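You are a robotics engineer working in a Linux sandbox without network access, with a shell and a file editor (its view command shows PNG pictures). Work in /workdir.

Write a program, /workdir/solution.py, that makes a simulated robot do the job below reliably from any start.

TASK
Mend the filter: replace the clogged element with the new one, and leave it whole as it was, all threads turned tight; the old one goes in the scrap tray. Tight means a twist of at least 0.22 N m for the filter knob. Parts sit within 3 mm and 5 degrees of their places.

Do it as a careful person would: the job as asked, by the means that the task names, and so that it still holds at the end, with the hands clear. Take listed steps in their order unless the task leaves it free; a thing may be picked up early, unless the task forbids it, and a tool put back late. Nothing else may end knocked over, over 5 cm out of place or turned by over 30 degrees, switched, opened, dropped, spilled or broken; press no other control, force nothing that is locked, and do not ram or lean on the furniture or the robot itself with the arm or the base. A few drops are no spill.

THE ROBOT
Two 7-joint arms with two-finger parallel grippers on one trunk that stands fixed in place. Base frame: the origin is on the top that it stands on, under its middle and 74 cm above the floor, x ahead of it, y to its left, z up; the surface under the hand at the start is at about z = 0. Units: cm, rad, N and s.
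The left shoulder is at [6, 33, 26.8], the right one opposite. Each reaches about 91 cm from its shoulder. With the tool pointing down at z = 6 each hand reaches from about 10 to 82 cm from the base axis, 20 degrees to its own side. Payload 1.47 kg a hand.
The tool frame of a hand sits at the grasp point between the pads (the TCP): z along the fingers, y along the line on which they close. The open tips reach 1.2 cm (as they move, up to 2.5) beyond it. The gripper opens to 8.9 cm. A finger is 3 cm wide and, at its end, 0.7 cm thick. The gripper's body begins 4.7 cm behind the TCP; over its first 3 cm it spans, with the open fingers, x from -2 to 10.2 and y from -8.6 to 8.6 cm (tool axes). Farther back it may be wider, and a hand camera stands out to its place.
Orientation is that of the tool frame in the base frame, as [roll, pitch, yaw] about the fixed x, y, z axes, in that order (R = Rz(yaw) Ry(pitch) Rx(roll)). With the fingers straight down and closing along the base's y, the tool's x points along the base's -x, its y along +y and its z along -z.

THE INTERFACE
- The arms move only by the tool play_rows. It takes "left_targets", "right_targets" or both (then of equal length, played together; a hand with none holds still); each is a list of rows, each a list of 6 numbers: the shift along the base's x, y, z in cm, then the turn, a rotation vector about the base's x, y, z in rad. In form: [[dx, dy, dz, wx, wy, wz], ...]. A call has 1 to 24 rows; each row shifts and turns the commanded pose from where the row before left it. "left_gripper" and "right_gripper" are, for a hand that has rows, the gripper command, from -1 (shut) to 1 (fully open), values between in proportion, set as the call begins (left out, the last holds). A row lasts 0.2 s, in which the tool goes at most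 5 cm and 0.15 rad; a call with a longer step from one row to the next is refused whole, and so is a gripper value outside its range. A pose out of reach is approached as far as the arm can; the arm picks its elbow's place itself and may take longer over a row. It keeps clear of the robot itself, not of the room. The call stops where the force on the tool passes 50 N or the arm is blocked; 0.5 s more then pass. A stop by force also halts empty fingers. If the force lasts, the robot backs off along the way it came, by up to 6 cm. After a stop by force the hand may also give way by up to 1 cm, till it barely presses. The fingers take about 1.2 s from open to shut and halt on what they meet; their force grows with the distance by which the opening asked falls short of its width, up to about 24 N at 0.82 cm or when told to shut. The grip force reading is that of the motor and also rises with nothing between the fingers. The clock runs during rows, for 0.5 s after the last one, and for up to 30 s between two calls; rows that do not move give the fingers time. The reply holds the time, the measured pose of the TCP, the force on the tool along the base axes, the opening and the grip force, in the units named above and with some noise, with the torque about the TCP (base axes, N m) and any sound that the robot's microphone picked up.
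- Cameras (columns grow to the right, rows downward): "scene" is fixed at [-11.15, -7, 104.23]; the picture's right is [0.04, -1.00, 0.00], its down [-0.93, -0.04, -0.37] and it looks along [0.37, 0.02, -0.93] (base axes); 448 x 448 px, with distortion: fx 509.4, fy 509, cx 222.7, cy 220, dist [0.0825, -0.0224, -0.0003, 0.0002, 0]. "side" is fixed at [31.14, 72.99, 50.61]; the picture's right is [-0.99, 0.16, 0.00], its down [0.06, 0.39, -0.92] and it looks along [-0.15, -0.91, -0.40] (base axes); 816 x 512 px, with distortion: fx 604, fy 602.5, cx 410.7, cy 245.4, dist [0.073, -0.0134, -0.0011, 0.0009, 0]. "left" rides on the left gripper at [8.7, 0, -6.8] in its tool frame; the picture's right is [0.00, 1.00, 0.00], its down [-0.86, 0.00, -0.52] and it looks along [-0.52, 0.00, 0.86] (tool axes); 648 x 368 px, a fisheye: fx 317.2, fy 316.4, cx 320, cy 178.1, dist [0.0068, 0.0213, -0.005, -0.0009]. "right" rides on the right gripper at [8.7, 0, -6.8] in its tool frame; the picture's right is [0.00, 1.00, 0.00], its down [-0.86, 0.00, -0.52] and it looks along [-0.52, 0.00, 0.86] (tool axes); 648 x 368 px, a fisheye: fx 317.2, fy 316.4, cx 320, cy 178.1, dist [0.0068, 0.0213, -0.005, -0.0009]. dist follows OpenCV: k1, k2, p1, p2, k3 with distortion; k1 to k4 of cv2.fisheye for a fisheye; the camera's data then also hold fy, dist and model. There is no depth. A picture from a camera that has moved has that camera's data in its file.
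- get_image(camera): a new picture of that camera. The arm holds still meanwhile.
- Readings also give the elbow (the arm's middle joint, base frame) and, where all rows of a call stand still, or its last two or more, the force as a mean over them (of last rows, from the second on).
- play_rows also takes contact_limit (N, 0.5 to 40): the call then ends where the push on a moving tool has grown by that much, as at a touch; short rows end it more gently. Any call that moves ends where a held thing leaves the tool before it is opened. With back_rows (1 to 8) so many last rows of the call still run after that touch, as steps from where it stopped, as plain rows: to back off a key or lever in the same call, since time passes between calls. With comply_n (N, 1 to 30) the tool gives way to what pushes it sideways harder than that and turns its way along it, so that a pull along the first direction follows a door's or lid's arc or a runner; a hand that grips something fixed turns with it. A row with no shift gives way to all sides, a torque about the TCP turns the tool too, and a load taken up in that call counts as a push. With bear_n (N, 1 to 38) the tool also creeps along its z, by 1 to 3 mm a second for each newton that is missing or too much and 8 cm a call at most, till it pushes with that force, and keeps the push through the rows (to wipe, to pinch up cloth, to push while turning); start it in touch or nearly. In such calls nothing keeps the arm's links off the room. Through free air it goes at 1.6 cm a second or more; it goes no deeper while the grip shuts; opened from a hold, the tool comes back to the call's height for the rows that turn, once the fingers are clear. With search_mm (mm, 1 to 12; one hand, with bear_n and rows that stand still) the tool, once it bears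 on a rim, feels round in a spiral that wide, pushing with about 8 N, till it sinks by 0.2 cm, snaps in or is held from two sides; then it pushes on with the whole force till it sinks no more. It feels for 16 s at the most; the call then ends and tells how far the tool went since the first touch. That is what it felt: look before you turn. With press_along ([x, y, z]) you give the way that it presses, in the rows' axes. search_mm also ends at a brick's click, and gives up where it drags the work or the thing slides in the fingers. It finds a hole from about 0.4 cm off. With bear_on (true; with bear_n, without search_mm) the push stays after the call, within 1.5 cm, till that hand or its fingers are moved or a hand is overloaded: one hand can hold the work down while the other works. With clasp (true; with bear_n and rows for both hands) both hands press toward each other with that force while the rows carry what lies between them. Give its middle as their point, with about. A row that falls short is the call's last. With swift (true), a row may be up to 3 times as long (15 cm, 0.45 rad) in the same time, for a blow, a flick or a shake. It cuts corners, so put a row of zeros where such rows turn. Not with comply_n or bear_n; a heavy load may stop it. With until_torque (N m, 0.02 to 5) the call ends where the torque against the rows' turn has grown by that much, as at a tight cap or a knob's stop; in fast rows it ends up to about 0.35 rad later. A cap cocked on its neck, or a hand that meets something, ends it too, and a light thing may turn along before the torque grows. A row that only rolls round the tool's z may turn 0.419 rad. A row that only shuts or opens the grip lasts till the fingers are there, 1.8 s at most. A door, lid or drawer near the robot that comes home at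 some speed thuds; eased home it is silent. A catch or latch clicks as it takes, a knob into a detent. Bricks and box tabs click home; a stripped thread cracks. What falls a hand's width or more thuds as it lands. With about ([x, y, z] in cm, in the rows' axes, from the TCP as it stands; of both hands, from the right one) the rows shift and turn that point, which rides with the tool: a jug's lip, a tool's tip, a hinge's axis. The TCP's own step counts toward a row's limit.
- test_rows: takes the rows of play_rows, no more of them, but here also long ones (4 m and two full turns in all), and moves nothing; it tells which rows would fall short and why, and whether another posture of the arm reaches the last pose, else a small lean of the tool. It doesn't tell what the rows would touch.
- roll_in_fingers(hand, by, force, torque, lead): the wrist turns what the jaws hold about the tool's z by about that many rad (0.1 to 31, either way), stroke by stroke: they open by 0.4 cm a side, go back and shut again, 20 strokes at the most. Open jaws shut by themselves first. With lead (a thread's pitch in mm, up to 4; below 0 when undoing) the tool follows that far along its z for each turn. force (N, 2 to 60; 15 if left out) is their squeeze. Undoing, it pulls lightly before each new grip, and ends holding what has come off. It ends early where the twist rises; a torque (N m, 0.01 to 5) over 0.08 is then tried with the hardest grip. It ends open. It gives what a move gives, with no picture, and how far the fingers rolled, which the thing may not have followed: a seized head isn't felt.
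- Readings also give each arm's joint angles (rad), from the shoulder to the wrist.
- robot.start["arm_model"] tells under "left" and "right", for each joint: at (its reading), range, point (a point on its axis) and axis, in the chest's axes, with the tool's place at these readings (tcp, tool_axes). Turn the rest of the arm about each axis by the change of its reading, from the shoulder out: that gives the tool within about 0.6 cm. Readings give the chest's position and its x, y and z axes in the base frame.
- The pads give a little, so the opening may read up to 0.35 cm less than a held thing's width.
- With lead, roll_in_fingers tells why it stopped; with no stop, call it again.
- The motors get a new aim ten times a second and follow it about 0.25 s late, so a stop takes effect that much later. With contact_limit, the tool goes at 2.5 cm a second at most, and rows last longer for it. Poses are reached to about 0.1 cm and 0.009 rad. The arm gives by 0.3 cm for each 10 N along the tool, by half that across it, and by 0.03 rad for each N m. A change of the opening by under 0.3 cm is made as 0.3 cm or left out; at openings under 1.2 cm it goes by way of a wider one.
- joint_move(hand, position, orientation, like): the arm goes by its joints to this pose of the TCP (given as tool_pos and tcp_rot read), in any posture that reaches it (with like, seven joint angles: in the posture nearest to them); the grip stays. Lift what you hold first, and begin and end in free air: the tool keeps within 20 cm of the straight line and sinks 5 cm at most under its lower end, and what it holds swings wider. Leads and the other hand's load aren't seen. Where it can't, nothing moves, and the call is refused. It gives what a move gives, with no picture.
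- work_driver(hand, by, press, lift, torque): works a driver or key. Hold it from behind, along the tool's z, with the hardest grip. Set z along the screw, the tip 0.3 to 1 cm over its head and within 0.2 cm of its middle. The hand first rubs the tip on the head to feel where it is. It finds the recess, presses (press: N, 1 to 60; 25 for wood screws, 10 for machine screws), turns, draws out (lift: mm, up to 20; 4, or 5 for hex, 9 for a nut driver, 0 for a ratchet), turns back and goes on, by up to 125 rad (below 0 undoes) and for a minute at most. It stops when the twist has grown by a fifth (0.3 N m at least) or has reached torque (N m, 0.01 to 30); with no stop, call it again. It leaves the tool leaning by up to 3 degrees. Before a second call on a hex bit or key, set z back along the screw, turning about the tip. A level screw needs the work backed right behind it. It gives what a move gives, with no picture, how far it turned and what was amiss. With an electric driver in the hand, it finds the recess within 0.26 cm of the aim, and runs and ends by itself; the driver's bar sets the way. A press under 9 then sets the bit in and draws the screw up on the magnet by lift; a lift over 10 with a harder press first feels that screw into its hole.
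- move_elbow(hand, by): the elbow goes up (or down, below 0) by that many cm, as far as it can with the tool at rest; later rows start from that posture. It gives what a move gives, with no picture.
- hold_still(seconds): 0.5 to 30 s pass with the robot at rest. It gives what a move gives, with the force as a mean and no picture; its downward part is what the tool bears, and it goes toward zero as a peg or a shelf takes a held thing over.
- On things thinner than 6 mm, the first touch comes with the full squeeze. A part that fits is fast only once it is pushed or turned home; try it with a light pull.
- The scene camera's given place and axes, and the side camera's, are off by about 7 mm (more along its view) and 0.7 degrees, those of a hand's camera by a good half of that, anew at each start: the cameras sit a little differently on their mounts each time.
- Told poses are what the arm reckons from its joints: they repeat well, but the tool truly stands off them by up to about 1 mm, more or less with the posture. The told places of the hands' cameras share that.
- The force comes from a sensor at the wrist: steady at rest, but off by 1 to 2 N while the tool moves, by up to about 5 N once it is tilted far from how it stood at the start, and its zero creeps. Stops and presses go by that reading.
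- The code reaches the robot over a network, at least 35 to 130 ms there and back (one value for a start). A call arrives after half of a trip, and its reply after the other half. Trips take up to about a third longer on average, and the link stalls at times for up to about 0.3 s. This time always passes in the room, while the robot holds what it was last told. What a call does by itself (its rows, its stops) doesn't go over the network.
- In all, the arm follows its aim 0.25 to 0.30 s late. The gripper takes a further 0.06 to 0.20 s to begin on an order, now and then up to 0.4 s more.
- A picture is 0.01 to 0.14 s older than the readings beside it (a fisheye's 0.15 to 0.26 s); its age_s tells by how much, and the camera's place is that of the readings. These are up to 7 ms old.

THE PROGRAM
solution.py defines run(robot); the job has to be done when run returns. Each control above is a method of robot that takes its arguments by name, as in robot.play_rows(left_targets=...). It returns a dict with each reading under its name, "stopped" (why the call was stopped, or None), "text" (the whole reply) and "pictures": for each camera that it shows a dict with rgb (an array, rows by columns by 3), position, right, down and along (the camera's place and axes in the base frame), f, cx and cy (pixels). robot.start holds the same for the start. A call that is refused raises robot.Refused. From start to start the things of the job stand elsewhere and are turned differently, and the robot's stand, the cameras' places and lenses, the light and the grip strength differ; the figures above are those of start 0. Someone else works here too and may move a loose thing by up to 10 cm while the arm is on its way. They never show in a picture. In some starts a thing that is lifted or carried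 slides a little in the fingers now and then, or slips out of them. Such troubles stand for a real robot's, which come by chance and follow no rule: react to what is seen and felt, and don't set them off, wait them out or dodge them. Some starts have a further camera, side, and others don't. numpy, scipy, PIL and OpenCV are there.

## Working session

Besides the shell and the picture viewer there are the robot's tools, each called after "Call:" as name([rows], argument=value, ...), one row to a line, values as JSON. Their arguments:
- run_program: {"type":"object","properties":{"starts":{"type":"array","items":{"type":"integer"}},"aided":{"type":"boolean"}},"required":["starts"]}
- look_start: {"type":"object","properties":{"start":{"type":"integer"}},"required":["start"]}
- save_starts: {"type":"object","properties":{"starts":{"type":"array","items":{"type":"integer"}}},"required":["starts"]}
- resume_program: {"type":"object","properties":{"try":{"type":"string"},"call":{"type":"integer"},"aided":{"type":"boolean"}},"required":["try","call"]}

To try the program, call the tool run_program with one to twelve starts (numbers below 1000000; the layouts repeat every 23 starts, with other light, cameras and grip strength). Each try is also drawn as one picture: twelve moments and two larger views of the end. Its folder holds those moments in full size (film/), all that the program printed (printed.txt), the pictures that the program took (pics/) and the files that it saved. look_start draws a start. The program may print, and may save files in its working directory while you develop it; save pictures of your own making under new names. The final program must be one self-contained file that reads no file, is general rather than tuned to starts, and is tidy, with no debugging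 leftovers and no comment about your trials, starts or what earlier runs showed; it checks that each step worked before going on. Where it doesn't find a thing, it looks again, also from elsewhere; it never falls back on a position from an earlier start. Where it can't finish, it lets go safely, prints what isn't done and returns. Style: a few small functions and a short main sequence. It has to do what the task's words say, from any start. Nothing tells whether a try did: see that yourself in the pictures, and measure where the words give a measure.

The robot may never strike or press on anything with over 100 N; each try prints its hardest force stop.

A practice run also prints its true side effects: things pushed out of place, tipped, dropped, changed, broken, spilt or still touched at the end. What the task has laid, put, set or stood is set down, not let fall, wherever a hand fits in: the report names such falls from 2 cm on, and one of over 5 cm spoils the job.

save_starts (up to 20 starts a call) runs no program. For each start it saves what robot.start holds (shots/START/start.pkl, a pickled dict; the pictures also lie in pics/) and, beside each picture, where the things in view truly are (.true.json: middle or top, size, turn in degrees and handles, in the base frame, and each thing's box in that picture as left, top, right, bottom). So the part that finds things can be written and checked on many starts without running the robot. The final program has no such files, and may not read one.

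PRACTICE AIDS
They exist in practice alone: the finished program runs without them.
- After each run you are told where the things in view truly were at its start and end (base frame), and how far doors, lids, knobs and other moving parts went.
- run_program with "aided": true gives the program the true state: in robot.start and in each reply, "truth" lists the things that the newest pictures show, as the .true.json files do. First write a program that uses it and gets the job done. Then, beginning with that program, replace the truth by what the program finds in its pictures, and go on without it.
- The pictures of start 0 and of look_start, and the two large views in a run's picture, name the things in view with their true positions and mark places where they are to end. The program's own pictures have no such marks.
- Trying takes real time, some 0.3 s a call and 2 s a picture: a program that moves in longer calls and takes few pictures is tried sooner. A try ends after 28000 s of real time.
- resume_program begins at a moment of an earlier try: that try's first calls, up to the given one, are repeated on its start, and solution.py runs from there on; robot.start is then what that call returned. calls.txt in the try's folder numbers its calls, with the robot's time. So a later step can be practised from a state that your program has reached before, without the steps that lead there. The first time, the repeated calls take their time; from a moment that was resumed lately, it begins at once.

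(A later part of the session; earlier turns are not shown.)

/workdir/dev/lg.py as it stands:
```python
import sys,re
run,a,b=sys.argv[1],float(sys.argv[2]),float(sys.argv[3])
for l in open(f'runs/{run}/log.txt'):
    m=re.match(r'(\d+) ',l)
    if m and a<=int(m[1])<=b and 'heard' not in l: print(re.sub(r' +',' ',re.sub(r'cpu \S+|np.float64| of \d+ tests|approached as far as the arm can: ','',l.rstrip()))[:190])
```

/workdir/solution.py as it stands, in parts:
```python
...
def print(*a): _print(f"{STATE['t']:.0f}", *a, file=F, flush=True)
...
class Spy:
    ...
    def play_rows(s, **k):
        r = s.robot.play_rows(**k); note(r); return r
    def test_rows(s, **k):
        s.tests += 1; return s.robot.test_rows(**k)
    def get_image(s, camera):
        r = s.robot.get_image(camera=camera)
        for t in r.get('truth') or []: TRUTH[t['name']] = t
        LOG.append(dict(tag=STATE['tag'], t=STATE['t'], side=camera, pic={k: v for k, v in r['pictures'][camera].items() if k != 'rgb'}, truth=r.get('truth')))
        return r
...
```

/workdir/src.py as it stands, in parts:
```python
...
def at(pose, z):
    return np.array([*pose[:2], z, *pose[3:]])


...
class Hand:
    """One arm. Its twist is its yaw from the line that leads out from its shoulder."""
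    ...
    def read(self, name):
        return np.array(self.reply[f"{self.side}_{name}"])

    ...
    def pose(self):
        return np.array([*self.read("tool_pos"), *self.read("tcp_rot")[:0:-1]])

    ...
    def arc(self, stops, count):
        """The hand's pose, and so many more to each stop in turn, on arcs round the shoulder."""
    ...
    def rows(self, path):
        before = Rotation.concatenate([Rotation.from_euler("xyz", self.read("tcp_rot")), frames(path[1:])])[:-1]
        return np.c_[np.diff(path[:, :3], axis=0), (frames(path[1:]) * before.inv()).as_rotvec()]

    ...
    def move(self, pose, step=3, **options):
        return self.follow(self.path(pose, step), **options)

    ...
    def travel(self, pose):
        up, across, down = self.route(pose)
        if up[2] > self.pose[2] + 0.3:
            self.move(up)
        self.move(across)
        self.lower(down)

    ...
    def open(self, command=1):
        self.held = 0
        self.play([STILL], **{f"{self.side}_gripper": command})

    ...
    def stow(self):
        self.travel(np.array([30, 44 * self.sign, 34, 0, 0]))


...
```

```bash
cd /workdir; python dev/lg.py 022_start23 1470 1660 | head -40; grep -n -A12 -E "^ *[0-9]+.* 144[0-9]\.[0-9]" runs/022_start23/calls.txt | head -20; sed -n 1,3p runs/022_start23/calls.txt | cut -c1-200
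```

```text
1475 confirm old element [ 42.07 -36.14 0. 1.57 0. 0. ] shift [ 0.51 -0.15 0. ] truth [41.7, -36.1, 2.8] yaw -90.0 tilt 0
1479 take old element (True, None) held 5.59 at [ 42.08 -36.17 5.48 0. -0. ]
1480 carry z [11 8 10 13 16 16 19 19 19 19]
1497 The old element: the arm fell short.
1503 choose [ 42. -36. 5.4 0. 0. ] twist 0.08 1
1504 carry z [19 19 19 19 19 16 16 13 10 11]
1512 touch True z 5.49 to 1.50
1516 choose [ 42. -36. 5.4 6.28 0. ] twist 0.08 1
1516 confirm old element [ 41.53 -35.99 0. 1.57 0. 0. ] shift [-0.47 0.01 0. ] truth [41.6, -36.0, 2.8] yaw -90.0 tilt 0
1524 confirm old element [ 41.89 -36.05 0. 1.57 0. 0. ] shift [ 0.35 -0.06 0. ] truth [41.6, -36.0, 2.8] yaw -90.0 tilt 0
1528 take old element (True, None) held 5.59 at [ 41.91 -36.1 5.43 0. 0. ]
1528 carry z [11 10 13 16 16 19 19 19 19 19]
1546 The old element: the arm fell short.
1552 choose [ 42. -36. 5.4 0. 0. ] twist 0.08 1
1553 carry z [19 19 19 19 19 16 16 13 10 11]
1561 touch True z 5.41 to 1.50
1564 choose [ 42. -36. 5.4 6.28 0. ] twist 0.08 1
1565 confirm old element [ 41.56 -35.97 0. 1.57 0. 0. ] shift [-0.44 0.03 0. ] truth [41.7, -36.1, 2.8] yaw -90.0 tilt 0
1573 confirm old element [ 41.94 -36.14 0. 1.57 0. 0. ] shift [ 0.37 -0.17 0. ] truth [41.7, -36.1, 2.8] yaw -90.0 tilt 0
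1576 take old element (True, None) held 5.59 at [ 41.94 -36.17 5.38 0. 0.01]
1577 carry z [11 10 13 16 16 16 19 19 19 19]
1590 touch True z 5.75 to 1.50
1594 put_in_tray old element True [ 25.59 -32.98 23.96 -0.01 0. ] truth [25.3, -33.1, 3.2] yaw -90.0 tilt 0 tray [25.8, -33.0, 1.8]
1594 BROUGHT old element
1616 search new element [18.69 21.79 0. 0. 0. 0. ] mid [18.69 21.79 2.75] truth [18.7, 21.7, 2.8] yaw -18.0 tilt 0
1616 choose [18.69 21.79 5.4 5.5 0.5 ] twist -0.06 18
1622 confirm new element [18.7 21.55 0. 0. 0. 0. ] shift [ 0.01 -0.24 0. ] truth [18.7, 21.7, 2.8] yaw -18.0 tilt 0
1630 confirm new element [18.58 21.77 0. 0. 0. 0. ] shift [-0.12 0.22 0. ] truth [18.7, 21.7, 2.8] yaw -18.0 tilt 0
1634 take new element (False, (0.5)) held 5.59 at [18.58 21.72 5.42 -0.78 0.5 ]
1640 choose [30. 52. 5.4 2.36 0.5 ] twist 1.69 1
1642 carry z [10 10 10 10 10 13 16 16 16 16 16 16 16 16 16 16 16 16 16 13 10 7 7 7 7 7]
1652 touch True z 5.44 to 1.50
878:878 1444.5 s play_rows
879:879 1448.3 s play_rows
880-880 1454.4 s play_rows
881-881 1454.5 s test_rows
882-882 1455.3 s play_rows
883-883 1457.8 s play_rows
884-884 1459.8 s play_rows
885-885 1463.4 s play_rows
886-886 1464.8 s play_rows
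887-887 1466.7 s play_rows
888-888 1466.8 s test_rows
889-889 1467.6 s play_rows
890-890 1467.7 s get_image
891-891 1468.5 s play_rows
1 5.4 s play_rows
2 6.2 s play_rows
3 6.3 s test_rows
```

```bash
cd /workdir; sed -n 870,880p runs/022_start23/calls.txt; cp solution.py dev/sol_022.py; cat src.py > solution.py; cat >> solution.py <<'E'


def run(robot):
    print(robot.start['text'][:900])
    h = Hand.__new__(Hand); h.robot, h.side, h.reply, h.sign, h.held = robot, 'right', robot.start, -1, 5
    h.shoulder = np.array([6, -33.])
    for k in range(3):
        r = robot.play_rows(right_targets=[[0, 0, -0.15, 0, 0, 0]] * 12, contact_limit=2.5)
        print('\n'.join(l for l in r['text'].split('\n') if not l.startswith(('left', 'chest', 'truth'))))
E
```

```text
870 1419.0 s play_rows
871 1425.8 s play_rows
872 1425.9 s get_image
873 1426.8 s play_rows
874 1428.9 s play_rows
875 1430.0 s play_rows
876 1433.2 s play_rows
877 1439.0 s play_rows
878 1444.5 s play_rows
879 1448.3 s play_rows
880 1454.4 s play_rows
```

Call:
resume_program(try="022_start23", call=877)

```text
start 23: the program ran to its end; ended at 1448 s after 3 calls; force stops 0; side effects: lf clogged is still touched; picture: runs/023_start23/film.png
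truly, at the start (base frame, cm): new element middle [18.7, 21.7, 2.8], turned -18.0 degrees; hold-down plate middle [22.3, 0.0, 9.7], turned -90.0 degrees; filter hood middle [22.3, 0.0, 7.9], turned -90.0 degrees; filter knob middle [22.3, 0.0, 14.0], turned -90.0 degrees; clogged element middle [22.3, 0.0, 6.2], turned -90.0 degrees; tray top [25.8, -33.0, 0.4], turned -90.0 degrees; leaflet middle [50.8, -4.7, 13.3], turned -87.0 degrees; scrap tray middle [25.8, -33.0, 1.8], turned -90.0 degrees; tool box lid middle [55.2, 47.0, 16.7], turned to -0.0 degrees (shut 0.0, open 105.0)
truly, at the end (base frame, cm): new element middle [18.7, 21.7, 2.8], turned -18.0 degrees; hold-down plate middle [30.0, 18.1, 0.8], turned 127.0 degrees; filter hood middle [34.0, 31.9, 4.5], turned 1.0 degrees; filter knob middle [37.5, 44.4, 0.9], turned -37.0 degrees; clogged element middle [25.2, -33.1, 4.6], turned -90.0 degrees; tray top [25.8, -33.0, 0.4], turned -90.0 degrees; scrap tray middle [25.8, -33.0, 1.8], turned -90.0 degrees; tool box lid middle [55.4, 47.1, 16.7], turned to -0.0 degrees (shut 0.0, open 105.0); leaflet middle [50.8, -4.7, 13.3], turned -87.0 degrees; tool box middle [55.5, 47.1, 6.2], turned -86.0 degrees
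truly, parts that move: tool box lid turns from 0 (shut) to 105 (open) degrees: -0 at the start, -0 to -0 on the way, -0 at the end
t: 1439.0
left_tool_pos: [30.04, 44.0, 34.0]
left_tcp_rot: [3.134, 0.002, -0.003]
left_force: [0.3, -1.6, -0.1]
left_torque: [0.25, 0.03, 0.01]
left_opening: 8.88
left_gripper_force: 0.0
left_joint angles: [-2.196, 1.189, 2.485, 2.264, -0.635, 1.902, 0.426]
left_elbow: [-6.39, 55.72, 41.6]
right_tool_pos: [25.49, -33.05, 7.46]
right_tcp_rot: [-3.138, -0.003, 0.002]
right_force: [-0.3, 0.1, -0.7]
right_torque: [-0.03, -0.04, -0.01]
right_opening: 5.59
right_gripper_force: 25.2
right_joint angles: [-0.258, -0.869, 0.414, 3.161, 0.426, 0.848, -0.274]
right_elbow: [-12.11, -26.01, 49.4]
right joints allow a turn about the tool's z of: [0.0, -2.793]
chest position: [0.0, -0.01, 26.79]
chest axes: [[1.0, 0.0, 0.0], [0.0, 1.0, 0.0], [0.0, 0.0, 1.0]]
t: 1442.0
right_tool_pos: [25.52, -33.07, 7.33]
right_tcp_rot: [-3.138, -0.003, 0.002]
right_force: [-0.3, 0.3, -0.4]
right_torque: [-0.06, -0.04, -0.01]
right_opening: 5.59
right_gripper_force: 24.8
right_joint angles: [-0.258, -0.86, 0.415, 3.163, 0.428, 0.838, -0.276]
right_elbow: [-11.89, -26.11, 49.5]
right joints allow a turn about the tool's z of: [0.0, -2.793]
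t: 1445.1
right_tool_pos: [25.52, -33.07, 7.33]
right_tcp_rot: [-3.138, -0.003, 0.002]
right_force: [-0.3, 0.5, -0.5]
right_torque: [-0.09, -0.03, -0.02]
right_opening: 5.59
right_gripper_force: 24.5
right_joint angles: [-0.258, -0.86, 0.415, 3.163, 0.428, 0.838, -0.276]
right_elbow: [-11.89, -26.11, 49.5]
right joints allow a turn about the tool's z of: [0.0, -2.793]
t: 1448.1
right_tool_pos: [25.52, -33.07, 7.33]
right_tcp_rot: [-3.138, -0.003, 0.002]
right_force: [-0.6, 0.3, -0.5]
right_torque: [-0.07, -0.07, -0.02]
right_opening: 5.59
right_gripper_force: 24.7
right_joint angles: [-0.258, -0.86, 0.415, 3.163, 0.428, 0.838, -0.276]
right_elbow: [-11.89, -26.11, 49.5]
right joints allow a turn about the tool's z of: [0.0, -2.793]
```

```bash
cd /workdir; python dev/lg.py 022_start34 267 330 | head; python dev/lg.py 022_start28 1835 1900; cat src.py > solution.py; cat >> solution.py <<'E'


def run(robot):
    np.set_printoptions(suppress=True, precision=2, linewidth=200)
    h = Hand(robot, 'left'); Hand(robot, 'right').stow()
    for x, y, yaw in [(28, 54, 1.57), (32, 56, 1.57), (30, 54, 1.96), (32, 20, -1.57), (30, 28, -1.57), (30, 36, -1.57), (28, 44, 1.57), (30, 44, 1.96), (30, 24, -1.18), (34, 24, -1.96)]:
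        for lean in (-1.05, -1.35):
            try:
                h.travel(np.array([x, y, 21, yaw, 0]))
                stops = [np.array([x, y, 21, yaw, lean]), np.array([x, y, 3, yaw, lean])]
                text = robot.test_rows(left_targets=h.rows(h.arc(stops, 8)).tolist())['text']
                if 'every row' not in text:
                    print(x, y, yaw, lean, 'NO', text[:130].replace('\n', ' ')); continue
                h.move(stops[0]); h.move(stops[1], contact_limit=8)
                print(x, y, yaw, lean, f"twist {h.twist:.1f} z {h.pose[2]:.1f}", h.read('joint angles'), h.read('elbow'), [l[:60] for l in h.reply['text'].split('\n') if 'leant' in l or 'stopped' in l])
                if lean < -1.2: robot.get_image(camera='scene')
            except Mishap as m: print(x, y, yaw, lean, m)
            try:
                h.move(at(h.pose, 21)); h.move(np.array([x, y, 21, yaw, 0]))
            except Mishap as m: print('back', m)
    import pickle; pickle.dump(robot.start['arm_model'], open('arm.pkl', 'wb'))
E
```

```text
267 DROP knob at [36.75 23.48 21.03 -1.13 -0. ]
269 The knob: dropped on purpose.
290 search knob [32.44 28.52 1.07 3.91 1.85 0. ] mid [31.02 27.14 0.87] truth [31.5, 27.6, 0.9] yaw 134.0 tilt 102 
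290 choose [30.42 26.59 2.9 3.91 0.5 ] twist -2.12 7
303 The knob: it is no longer where it was.
327 search knob [32.42 28.58 0.94 3.93 1.72 0. ] mid [31.01 27.15 0.84] truth [31.5, 27.6, 0.9] yaw 134.0 tilt 102 
327 choose [30.41 26.54 2.9 3.93 0.5 ] twist -2.09 7
1836 confirm hood [38.2 26.58 0. 0. 0. 0. ] shift [-0.07 -0.04 0. ] truth [38.2, 26.5, 4.5] yaw 10.0 tilt 0
1839 take hood (True, None) held 3.53 at [38.17 26.55 10.33 0.78 -0. ]
1839 choose [27.29 5.05 13.65 5.49 0. ] twist 0.13 1
1840 carry z [12 12 12 12 12 15 18 20 23 26 26 26 26 26]
1858 touch True z 15.89 to 12.45
1877 >> ['the left tool went since the first touch: [0.05, -0.28, -0.15]']
1883 touch True z 14.09 to 12.30
1887 feel 11.0 excess 0.79
1887 The hood: it does not sit.
1888 choose [27.29 5.05 13.65 4.31 0. ] twist -1.05 1
1898 take hood (True, None) held 3.53 at [27.32 5.01 14.21 -1.97 -0. ]
1899 touch True z 14.23 to 12.45
```

Call:
run_program(starts=[25], aided=true)

```text
start 25: the program ran to its end; ended at 335 s after 131 calls; force stops 0; side effects: none; picture: runs/024_start25/film.png
truly, at the start (base frame, cm): new element middle [35.8, -0.8, 2.8], turned 97.0 degrees; hold-down plate middle [22.3, -5.0, 9.7], turned -90.0 degrees; filter hood middle [22.3, -5.0, 7.9], turned -90.0 degrees; filter knob middle [22.3, -5.0, 14.0], turned -90.0 degrees; clogged element middle [22.3, -5.0, 6.2], turned -90.0 degrees; tray top [25.8, -38.0, 0.4], turned -90.0 degrees; scrap tray middle [25.8, -38.0, 1.8], turned -90.0 degrees; leaflet middle [53.9, -7.1, 13.3], turned -96.0 degrees
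truly, at the end (base frame, cm): new element middle [35.8, -0.8, 2.8], turned 97.0 degrees; hold-down plate middle [22.3, -5.0, 9.7], turned -90.0 degrees; filter hood middle [22.3, -5.0, 7.9], turned -90.0 degrees; filter knob middle [22.3, -5.0, 14.0], turned -90.0 degrees; clogged element middle [22.3, -5.0, 6.2], turned -90.0 degrees; tray top [25.8, -38.0, 0.4], turned -90.0 degrees; tool box lid middle [55.7, 42.1, 16.7], turned to -0.0 degrees (shut 0.0, open 105.0); tool box middle [55.8, 42.1, 6.2], turned -88.0 degrees; scrap tray middle [25.8, -38.0, 1.8], turned -90.0 degrees; leaflet middle [53.9, -7.1, 13.3], turned -96.0 degrees
truly, parts that move: tool box lid turns from 0 (shut) to 105 (open) degrees: -0 at the start, -0 to -0 on the way, -0 at the end
 (left hand): the force on the tool changed ']
32 56 1.57 -1.05 twist 0.8 z 3.0 [ 1.32  1.15 -1.1   2.9   0.03 -0.01  1.88] [17.51  7.39 36.6 ] []
32 56 1.57 -1.35 twist 0.9 z 3.5 [ 1.5   1.43 -0.94  2.8   0.12  0.24  2.08] [12.3   3.9  27.88] ['stopped in row 7 (left hand): the force on the tool changed ']
30 54 1.96 -1.05 twist 1.2 z 2.9 [ 1.31  1.07 -1.14  2.71  0.14  0.53  1.94] [17.41  8.4  39.  ] []
30 54 1.96 -1.35 twist 1.3 z 3.6 [ 1.36  1.29 -1.02  2.58  0.07  0.73  2.12] [16.51  5.7  32.23] ['stopped in row 6 (left hand): the force on the tool changed ']
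32 20 -1.57 -1.05 twist -1.1 z 3.0 [ 2.27 -0.28 -2.48  2.76  1.19  0.93 -2.9 ] [16.3  40.18 53.79] []
32 20 -1.57 -1.35 twist -1.1 z 3.6 [ 2.06 -0.61 -2.49  2.65  0.99  1.04 -2.96] [18.41 49.21 48.48] ['stopped in row 6 (left hand): the force on the tool changed ']
30 28 -1.57 -1.05 twist -1.4 z 3.0 [ 1.99 -0.29 -2.53  2.73  0.86  1.02 -2.87] [13.9  43.19 53.6 ] []
30 28 -1.57 -1.35 twist -1.3 z 3.5 [ 1.73 -0.65 -2.46  2.61  0.62  1.1  -2.81] [12.5 53.1 47.7] ['stopped in row 6 (left hand): the force on the tool changed ']
30 36 -1.57 -1.05 twist -1.7 z 3.0 [ 1.75 -0.39 -2.52  2.58  0.56  1.1  -2.78] [11.66 47.5  52.2 ] []
30 36 -1.57 -1.35 twist -1.7 z 3.5 [ 1.58 -0.72 -2.48  2.43  0.4   1.25 -2.71] [ 9.42 55.39 46.1 ] ['stopped in row 7 (left hand): the force on the tool changed ']
28 44 1.57 -1.05 twist 1.1 z 3.0 [ 1.99  1.03 -1.09  2.94  0.36  0.54  1.92] [-0.5  7.  39.8] []
28 44 1.57 -1.35 twist 1.1 z 3.6 [ 1.88  1.08 -0.94  2.8  -0.03  0.74  2.34] [ 1.8  5.7 37.9] ['stopped in row 7 (left hand): the force on the tool changed ']
30 44 1.96 -1.05 twist 1.5 z 3.0 [ 1.68  1.12 -1.16  2.64  0.36  0.88  1.94] [ 7.89  5.42 37.8 ] []
30 44 1.96 -1.35 twist 1.5 z 3.7 [ 1.64  1.29 -1.03  2.49  0.23  1.07  2.08] [ 8.49  3.89 32.29] ['stopped in row 6 (left hand): the force on the tool changed ']
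30 24 -1.18 -1.05 NO left hand would fall short: row 9, 11, 12, 13, 14, 15, 16 (row 9: the arm would meet the robot's body; short by 1.5 cm and 0.0 rad
30 24 -1.18 -1.35 the arm fell short
34 24 -1.96 -1.05 twist -1.7 z 7.0 [ 0.88  0.64 -1.16  2.41  1.1   1.75 -3.06] [21.9  21.41 49.1 ] ['the left wrist leant on something, up to 47 N', 'stopped in row 6 (left hand): the arm was blocked; the comma']
34 24 -1.96 -1.35 twist -1.7 z 15.0 [ 1.92 -0.4  -2.26  2.39  0.64  1.5  -2.6 ] [14.8  45.3  52.39] ['the left wrist leant on something, up to 50 N', 'stopped in row 3 (left hand): the arm was blocked (hand on s']
```

```bash
cd /workdir && wc -l src.py && sed -n 1,400p src.py
```

```text
766 src.py
"""Replace the clogged element of the vacuum filter.

The left hand takes off knob, hood and plate and later builds the filter up again; the right hand
carries the old element to the scrap tray. Parts are found by matching their outlines in the hand
cameras' pictures, and are set down and fitted by touch. Units are cm, rad and N.

A part's pose is (x, y, z of its foot, yaw, tilt, roll). A hand's pose is (x, y, z, yaw, lean),
where yaw points to the side of its camera and a positive lean lowers that side.
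"""
from contextlib import suppress
from dataclasses import dataclass, replace
from itertools import compress, cycle, product

import cv2
import numpy as np
from numpy import pi
from numpy.linalg import norm
from scipy import ndimage
from scipy.optimize import least_squares
from scipy.spatial.transform import Rotation

TIGHT = 0.38             # N m at the knob, well over the 0.22 asked for
LEAD = 0.125 / (2 * pi)  # of the knob's thread, per rad
STROKES = 11             # half turns from the thread's bite to tight
BITE = -0.26             # a wing that bites at this angle ends as it stood
ROD = 13.3               # z of the top of the filter's rod
HOVER = 21               # TCP height that clears all but the leaflet
TIPS = 2.3               # the half open fingers' reach beyond the TCP
LOOKOUTS = np.array([[x, y, 34, yaw, 0] for x, y, yaw in
                     [(32, 14, 0), (38, -2, 0), (28, -8, -pi / 2), (36, 30, -pi / 2), (36, 34, 0), (28, 48, pi / 2)]])
OFFSETS = [(0, 0, 0, 0, 0), (-3, -8, 0, -0.5, 0), (5, 6, 0, 0.5, 0)]  # of one round of lookouts from the next
YAWS = np.arange(16) * pi / 8
LEANS = (-1.35, 0.5)     # between which the hand stays clear of the table
LEVELS = np.array([0, 3, 6, 9, 12, 15, 18])
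STILL = [0] * 6
CELL = 0.5
GRID = np.moveaxis(np.mgrid[-10:75:CELL, -70:70:CELL], 0, -1)


class Mishap(Exception):
    """A step did not go as meant."""


# ---- Shapes ----

def ring(radius, z, count=36):
    angle = np.linspace(0, 2 * pi, count, endpoint=False)
    return np.c_[radius * np.cos(angle), radius * np.sin(angle), np.full(count, z)]


def cylinder(radius, foot, top):
    return np.r_[ring(radius, foot), ring(radius, top)]


def block(width, length, foot, top, fillet):
    corners = [[x * (width / 2 - fillet), y * (length / 2 - fillet), z]
               for x in (-1, 1) for y in (-1, 1) for z in (foot + fillet, top - fillet)]
    ball = np.vstack([ring(fillet * np.cos(a), fillet * np.sin(a), 12) for a in np.linspace(-1.5, 1.5, 7)])
    return (np.array(corners)[:, None] + ball).reshape(-1, 3)


def sheet(back, front, side, z):
    return [[x, y, z] for x in np.linspace(back, front, 4) for y in np.linspace(-side, side, 7)]


@dataclass(eq=False)
class Part:
    name: str
    colour: str
    patch: tuple  # of that colour: its radius, and its height above the foot
    solids: list  # convex pieces, as points
    rims: list    # (radius, z) of the circles on its upper faces and, at z = 0, on its foot
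    rests: list   # (tilt, roll) in which it can lie when it does not stand
    sides: int    # from which it can be gripped when it lies
    width: float  # between the fingers
    grasp: float  # TCP above its foot when it stands
    waist: float  # where along its axis it is gripped when it lies
    seat: float   # z of its foot in the filter
    ledge: float  # above its foot, where half open fingers bear on it


KNOB = Part("knob", "drab", (0.8, 2.2), [block(1.3, 4.4, 1.2, 3.0, 0.3), cylinder(1.0, 0, 1.3)], [],
            [(1.78, 0), (pi, 0), (0.8, pi / 2), (pi / 2, pi / 2)],
            sides=16, width=1.3, grasp=3.8, waist=2.9, seat=12.5, ledge=3.0)
HOOD = Part("hood", "glass", (2, 4), [cylinder(4.2, 0, 7.05), cylinder(1.8, 7, 9.05)],
            [(1.8, 9.05), (0.48, 9.05)], [(0.3, 0), (pi / 2, 0), (2.45, 0), (pi, 0)],
            sides=2, width=3.6, grasp=10.25, waist=10.05, seat=3.4, ledge=7.6)
PLATE = Part("plate", "grey", (1.2, 0.4), [cylinder(2.7, 0, 0.3), cylinder(1.1, 0, 1.6)],
             [(0.48, 1.6), (2.7, 0.3), (0.48, 0), (2.7, 0)], [(0.35, 0), (1, 0), (2.46, 0), (pi, 0)],
             sides=16, width=2.2, grasp=2.9, waist=0.15, seat=8.9, ledge=0.3)
NEW = Part("new element", "blue", (1.2, 4.1), [cylinder(2.8, 0, 5.5)], [(1.17, 5.5), (1.17, 0)],
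           [(0.3, 0), (pi / 2, 0)], sides=4, width=5.6, grasp=5.4, waist=4.0, seat=3.4, ledge=5.5)
OLD = replace(NEW, name="old element", colour="sooty")

# Fingers, linkage, camera and wrist, in the tool frame.
GRIPPER = np.vstack([sheet(-2, 2, 5.5, 1.5), sheet(-3, 3, 9, -3), sheet(3, 13, 3, -4.5),
                     *(ring(5, z, 8) for z in (-10, -16, -22, -28))])


def wrap(angle, middle=0, period=2 * pi):
    return middle + (angle - middle + period / 2) % period - period / 2


def at(pose, z):
    return np.array([*pose[:2], z, *pose[3:]])


def drawn_back(pose, z):
    """The hand pose, moved back along the tool until it is at least that high."""
    yaw, lean = pose[3:]
    return pose + max(z - pose[2], 0) * np.array([*np.tan(lean) * np.array([np.cos(yaw), np.sin(yaw)]), 1, 0, 0])


def frames(poses):
    return Rotation.from_euler("xyz", np.c_[np.full(len(poses), pi), poses[:, :2:-1]])


def carried(points, poses):
    """Points of the tool frame at each of the hand poses."""
    return points @ frames(poses).inv().as_matrix() + poses[:, None, :3]


def placed(points, pose):
    return Rotation.from_euler("zyz", pose[:2:-1]).apply(points) + pose[:3]


def body(part, pose):
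    return placed(np.vstack(part.solids), pose)


def footprint(part, pose, margin):
    points = body(part, pose)[:, :2]
    return ((GRID > points.min(0) - margin) & (GRID < points.max(0) + margin)).all(2)


def resting(part, place, yaw, tilt, roll):
    """The pose of a part whose patch of colour is over the place and whose lowest point is level with it."""
    pose = np.array([0, 0, 0, yaw, tilt, roll])
    pose[:3] = np.subtract(place, [*placed([0, 0, part.patch[1]], pose)[:2], body(part, pose)[:, 2].min()])
    return pose


def grips(part, pose):
    """Hand poses that grip the part; for each, the lean that best rights it and the tilt left then."""
    yaw, tilt = pose[3:5]
    turns = YAWS[::16 // part.sides] if tilt % pi else YAWS[4::8] if part is KNOB else YAWS
    turns, leans = np.array(list(product(turns, (0, LEANS[1])))).T
    waist = part.waist if tilt < 2 else min(part.waist, 1)
    x, y, z = placed([0, 0, waist], pose) + [0, 0, 1.3] if tilt else placed([0, 0, part.grasp], pose)
    poses = np.c_[np.tile([x, y, max(z, PLATE.grasp)], (len(turns), 1)), yaw + turns, leans]
    upright = leans - wrap(np.arctan2(np.sin(tilt) * np.cos(turns), np.cos(tilt)), 0.5)
    righting = upright.clip(*LEANS)
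    return poses, righting, abs(upright - righting) + abs(np.arcsin(np.sin(tilt) * np.sin(turns)))


# ---- Seeing ----

def blur(plan, size):
    return ndimage.gaussian_filter(plan, size / CELL)


class View:
    """A hand camera's picture, with its colours told apart from the table's tint, and its edges."""

    def __init__(self, picture, error, tint):
        self.picture, self.error = picture, error
        rgb = picture["rgb"].astype(np.float32)
        self.linear = cv2.GaussianBlur(rgb ** 2, (0, 0), 1) / (2 * np.median(rgb))
        log = np.log(cv2.GaussianBlur(rgb, (0, 0), 1) + 5)
        light, hue = log.mean(2), -np.diff(log, axis=2)
        if tint is None:
            below = (self.plan(np.ones_like(light), 0) > 0) & (norm(GRID - picture["position"][:2], axis=2) < 25)
            tint = np.median(self.plan(hue, 0)[below], axis=0)
        self.tint = tint
        red, yellow = np.moveaxis(hue - tint, 2, 0)
        table = (abs(red) < 0.035) & (abs(yellow) < 0.06)
        light -= np.median(light[table])
        grey = (abs(red + 0.08) < 0.06) & (abs(yellow + 0.17) < 0.08)
        dark = (light < -0.5) & (abs(red + 0.05) < 0.13) & (abs(yellow + 0.22) < 0.18)
        blue = (red < -0.25) & (yellow < -0.42)
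        slate = (abs(red + 0.15) < 0.08) & (abs(yellow + 0.29) < 0.06)
        table = ndimage.binary_erosion(table & (light > -0.5), iterations=2)
        self.masks = dict(table=table, grey=grey & ~dark, drab=grey | dark, blue=blue, red=red > 0.25,
                          glass=(abs(red + 0.07) < 0.045) & (abs(yellow + 0.03) < 0.08) & (abs(light + 0.35) < 0.25),
                          green=(red < -0.3) & (yellow > -0.35),
                          sooty=(dark | slate) & (cv2.blur(blue * 1.0, (81, 81)) < 0.01))
        down, across = np.gradient(cv2.GaussianBlur(np.dstack([light, 2 * red, 2 * yellow]), (0, 0), 1), axis=(0, 1))
        slope = across + 1j * down
        self.edges = np.pad((slope ** 2).sum(2) / ((abs(slope) ** 2).sum(2) + 0.012 ** 2), (0, 1))

    def project(self, points, error=None):
        """Pixels of points; error is the camera's shift and turn on its mount."""
        camera, error = self.picture, self.error if error is None else error
        axes = np.array([camera["right"], camera["down"], camera["along"]])
        ray = ((points - camera["position"]) @ axes.T - error[:3]) @ Rotation.from_rotvec(error[3:]).as_matrix()
        off = np.hypot(ray[..., 0], ray[..., 1]) + 1e-9
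        angle = np.minimum(np.arctan2(off, ray[..., 2]), 1.5)
        scale = angle * np.polyval([*camera["dist"][::-1], 1], angle ** 2) / off
        return ray[..., :2] * scale[..., None] * [camera["f"], camera["fy"]] + [camera["cx"], camera["cy"]]

    def plan(self, image, z):
        """The image as it lies on the grid at that height."""
        pixels = self.project(np.dstack([GRID, np.full(GRID.shape[:2], z)]))
        return cv2.remap(image.astype(np.float32), pixels.astype(np.float32), None, cv2.INTER_LINEAR)

    def patches(self, colour, z, size):
        """How much each cell of the grid looks like a patch of that colour and size near the table."""
        plan = self.plan(self.masks[colour], z)
        strength = np.maximum(blur(plan, size) - 1.2 * blur(plan, 3 * size), 0)
        return strength * (blur(self.plan(self.masks["table"], z), 3 * size) > 0.03) * (GRID[..., 0] > -5)

    def tray(self):
        """The middle of the red tray, or None."""
        red = (self.plan(self.masks["red"], 2.5) > 0.5).astype(np.uint8)
        for contour in cv2.findContours(red, cv2.RETR_EXTERNAL, cv2.CHAIN_APPROX_SIMPLE)[0]:
            (column, row), size, _ = cv2.minAreaRect(contour)
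            if 10 < min(size) * CELL and max(size) * CELL < 21:
                return GRID[round(row), round(column)]

    def outline(self, part, pose):
        """Points on the part's visible edges, and their normals in the picture as complex numbers."""
        pixels = [self.project(placed(solid, pose)).astype(np.float32) for solid in part.solids]
        hulls = [cv2.convexHull(p, returnPoints=False)[:, 0] for p in pixels]
        loops = [(solid[hull], [p[h] for p, h in zip(pixels, hulls) if h is not hull])
                 for solid, hull in zip(part.solids, hulls)]
        for radius, z in part.rims:
            middle, above = placed([[0, 0, z], [0, 0, 2 * z - 0.1]], pose)
            if (above - middle) @ (self.picture["position"] - middle) > 0:
                loops.append((ring(radius, z), []))
        points, normals = [], []
        for loop, covers in loops:
            loop = np.r_[loop, loop[:1]]
            length = np.r_[0, np.cumsum(norm(np.diff(self.project(placed(loop, pose)), axis=0), axis=1))]
            steps = np.linspace(0, length[-1], int(np.clip(length[-1] / 3, 16, 50)), endpoint=False)
            dots = np.column_stack([np.interp(steps, length, column) for column in loop.T])
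            uv = self.project(placed(dots, pose))
            along = (np.roll(uv, -1, 0) - np.roll(uv, 1, 0)) @ [1, 1j]
            shown = [all(cv2.pointPolygonTest(cover, tuple(p), False) < 0 for cover in covers) for p in uv]
            points.append(dots[shown])
            normals.append(1j * np.exp(1j * np.angle(along[shown])))
        return np.vstack(points), np.hstack(normals)

    def slide(self, part, pose, reach):
        """The best level shift of the outline within reach: its score (1 at best) and the pose."""
        points, normals = self.outline(part, pose)
        points = placed(points, pose)
        middle = points.mean(0)
        step = norm(middle - self.picture["position"]) / 140
        count = int(reach / step)
        shifts = np.mgrid[-count:count + 1, -count:count + 1, 0:1].reshape(3, -1).T * step
        pixels = self.project(points) + (self.project(middle + shifts) - self.project(middle))[:, None]
        u, v = np.rint(pixels).astype(int).clip(-1, np.array(self.edges.shape[::-1]) - 1).T
        scores = (normals.conj() ** 2 @ self.edges[v, u]).real / len(points)
        return scores.max(), pose + [*shifts[scores.argmax()], 0, 0, 0]

    def snap(self, part, pose, reach):
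        """A function that gives the outline's distances from the best edges within reach (pixels)."""
        points, normals = self.outline(part, pose)
        normals = np.c_[normals.real, normals.imag]
        steps = np.arange(-reach - 1, reach + 1.1, 0.25)
        lines = self.project(placed(points, pose))[:, None] + steps[:, None] * normals[:, None]
        profile = cv2.remap(self.linear, lines.astype(np.float32), None, cv2.INTER_LINEAR,
                            borderMode=cv2.BORDER_REPLICATE)
        change = profile[:, 8:] - profile[:, :-8]
        contrast = norm(np.dstack([change.mean(2), 2 * np.diff(change, axis=2)]), axis=2)
        best = contrast.argmax(1)
        weight = np.minimum(contrast.max(1) / 15, 1) * (best > 0) * (best < contrast.shape[1] - 1)
        edge = lines[np.arange(len(best)), best + 4]
        return lambda pose, error=None: ((self.project(placed(points, pose), error) - edge) * normals).sum(1) * weight

    def guess(self, part, place, rest, reach):
        """The pose within reach of the place that suits that way of resting best."""
        count = 3 * norm(np.ptp(np.vstack(part.solids), axis=0)) if rest[0] % pi or part is KNOB else 1
        tries = [self.slide(part, resting(part, place, yaw, *rest), reach) for yaw in np.arange(0, 2 * pi, 2 * pi / count)]
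        return refine([self], part, max(tries, key=lambda found: found[0])[1])


def sightings(views, colour, z, size):
    """The likeliest places of a patch of colour at that height, each with the views that show it best."""
    strengths = np.array([view.patches(colour, z, size) for view in views])
    total = strengths.sum(0)
    peaks = np.argwhere((total == ndimage.maximum_filter(total, 9)) & (total > 0.1))
    for row, column in sorted(peaks, key=lambda peak: -total[tuple(peak)])[:8]:
        for index in np.argsort(-strengths[:, row, column])[:3]:
            yield GRID[row, column], views[index]


def candidates(views, part):
    """Poses in which the part may rest on the table."""
    for rest in [(0, 0), *part.rests]:
        z = placed([0, 0, part.patch[1]], resting(part, (0, 0, 0), 0, *rest))[2]
        for place, view in sightings(views, part.colour, z, part.patch[0]):
            yield view.guess(part, (*place, 0), rest, 2.5)


def refine(views, part, pose, free=None):
    """The pose after fitting its free entries (place and yaw, if none are named) to the edges."""
    free = np.eye(6)[free or ([0, 1, 3] if part is KNOB or pose[4] % pi else [0, 1])]
    for reach in (5, 3, 2):
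        misfits = [view.snap(part, pose, reach) for view in views]
        fit = least_squares(lambda d: np.hstack([d, *(misfit(pose + d @ free) for misfit in misfits)]),
                            np.zeros(len(free)), loss="cauchy", f_scale=0.7)
        pose = pose + fit.x @ free
    return pose


def support(views, part, pose, slack=0.7):
    """How well each of the views bears the pose out."""
    return np.array([max(view.slide(part, pose, slack)[0] - 0.4, 0) for view in views])


def calibrated(views, part, pose):
    """The part's pose, fitted together with the camera's error, which the views take on."""
    error, free = views[0].error, np.eye(6)[[0, 1, 3]]
    for reach in (2.0, 0.4):
        misfits = [view.snap(part, refine([view], part, view.slide(part, pose, reach)[1]), 2) for view in views]
        fit = least_squares(lambda v: np.hstack([v[2:] / [1, 0.1, 0.1, 0.2, 0.0015, 0.0015, 0.0015],
                                                 *(misfit(pose + v[:3] @ free, v[3:]) for misfit in misfits)]),
                            np.r_[0, 0, 0, error], loss="soft_l1", x_scale=[1, 1, 0.3, 1, 1, 1, 0.05, 0.05, 0.05])
        pose, error = pose + fit.x[:3] @ free, fit.x[3:]
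        for view in views:
            view.error = error
    return pose


# ---- Moving ----

class Hand:
    """One arm. Its twist is its yaw from the line that leads out from its shoulder."""

    def __init__(self, robot, side):
        self.robot, self.side, self.reply = robot, side, robot.start
        self.sign = 1 if side == "left" else -1
        self.shoulder = np.array(robot.start["arm_model"][side]["point"][0][:2])
        self.offsets = cycle(OFFSETS)
        self.error, self.tint = np.zeros(6), None
        self.held, self.load = 0, None  # what it holds: its width, and its points in the tool frame

    def read(self, name):
        return np.array(self.reply[f"{self.side}_{name}"])

    @property
    def pose(self):
        return np.array([*self.read("tool_pos"), *self.read("tcp_rot")[:0:-1]])

    @property
    def twist(self):
        return wrap(self.polar(self.pose)[3], self.sign * self.read("joint angles")[6])

    def polar(self, poses):
        """Radius and azimuth from the shoulder, z, twist and lean."""
        x, y, z, yaw, lean = np.transpose(poses)
        offset = x - self.shoulder[0] + 1j * (y - self.shoulder[1])
        return np.array([abs(offset), np.angle(offset), z, wrap(yaw - np.angle(offset)), lean])

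    def arc(self, stops, count):
        """The hand's pose, and so many more to each stop in turn, on arcs round the shoulder."""
        corners = self.polar([self.pose, *stops])
        corners[3, 0] = self.twist
        steps = np.arange(count * len(stops) + 1) / count
        radius, azimuth, z, twist, lean = (np.interp(steps, range(len(c)), c) for c in corners)
        x, y = self.shoulder[:, None] + radius * [np.cos(azimuth), np.sin(azimuth)]
        return np.c_[x, y, z, azimuth + twist, lean]

    def rows(self, path):
        before = Rotation.concatenate([Rotation.from_euler("xyz", self.read("tcp_rot")), frames(path[1:])])[:-1]
        return np.c_[np.diff(path[:, :3], axis=0), (frames(path[1:]) * before.inv()).as_rotvec()]

    def path(self, pose, step):
        """The arc to the pose in steps that are no longer than that."""
        rows = self.rows(self.arc([pose], 8))
        count = 8 * max(norm(rows[:, :3], axis=1).max() / step, norm(rows[:, 3:], axis=1).max() / 0.13)
        return self.arc([pose], int(count) + 1)

    def route(self, pose):
        return [at(self.pose, max(self.pose[2], HOVER)), at(pose, max(pose[2], HOVER)), pose]

    def reaches(self, pose):
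        rows = self.rows(self.arc(self.route(pose), 8))
        return "every row is in reach" in self.robot.test_rows(**{f"{self.side}_targets": rows.tolist()})["text"]

    def lookouts(self):
        """Poses from which to view the table; each round is from somewhat elsewhere."""
        return filter(self.reaches, (LOOKOUTS + next(self.offsets)) * [1, self.sign, 1, self.sign, 1])

    def play(self, rows, **options):
        """Play the rows; tells whether a limit among the options ended them."""
        for first in range(0, len(rows), 24):
            targets = {f"{self.side}_targets": np.array(rows[first:first + 24], float).tolist()}
            self.reply = self.robot.play_rows(**targets, **options)
            stopped = self.reply["stopped"]
            if self.read("opening") < self.held - 0.6 or "left the tool" in self.reply["text"]:
                self.held = 0
                raise Mishap("it slipped out of the fingers")
            if stopped and not options:
                raise Mishap(stopped)
            if stopped:
                return True
        return False
```

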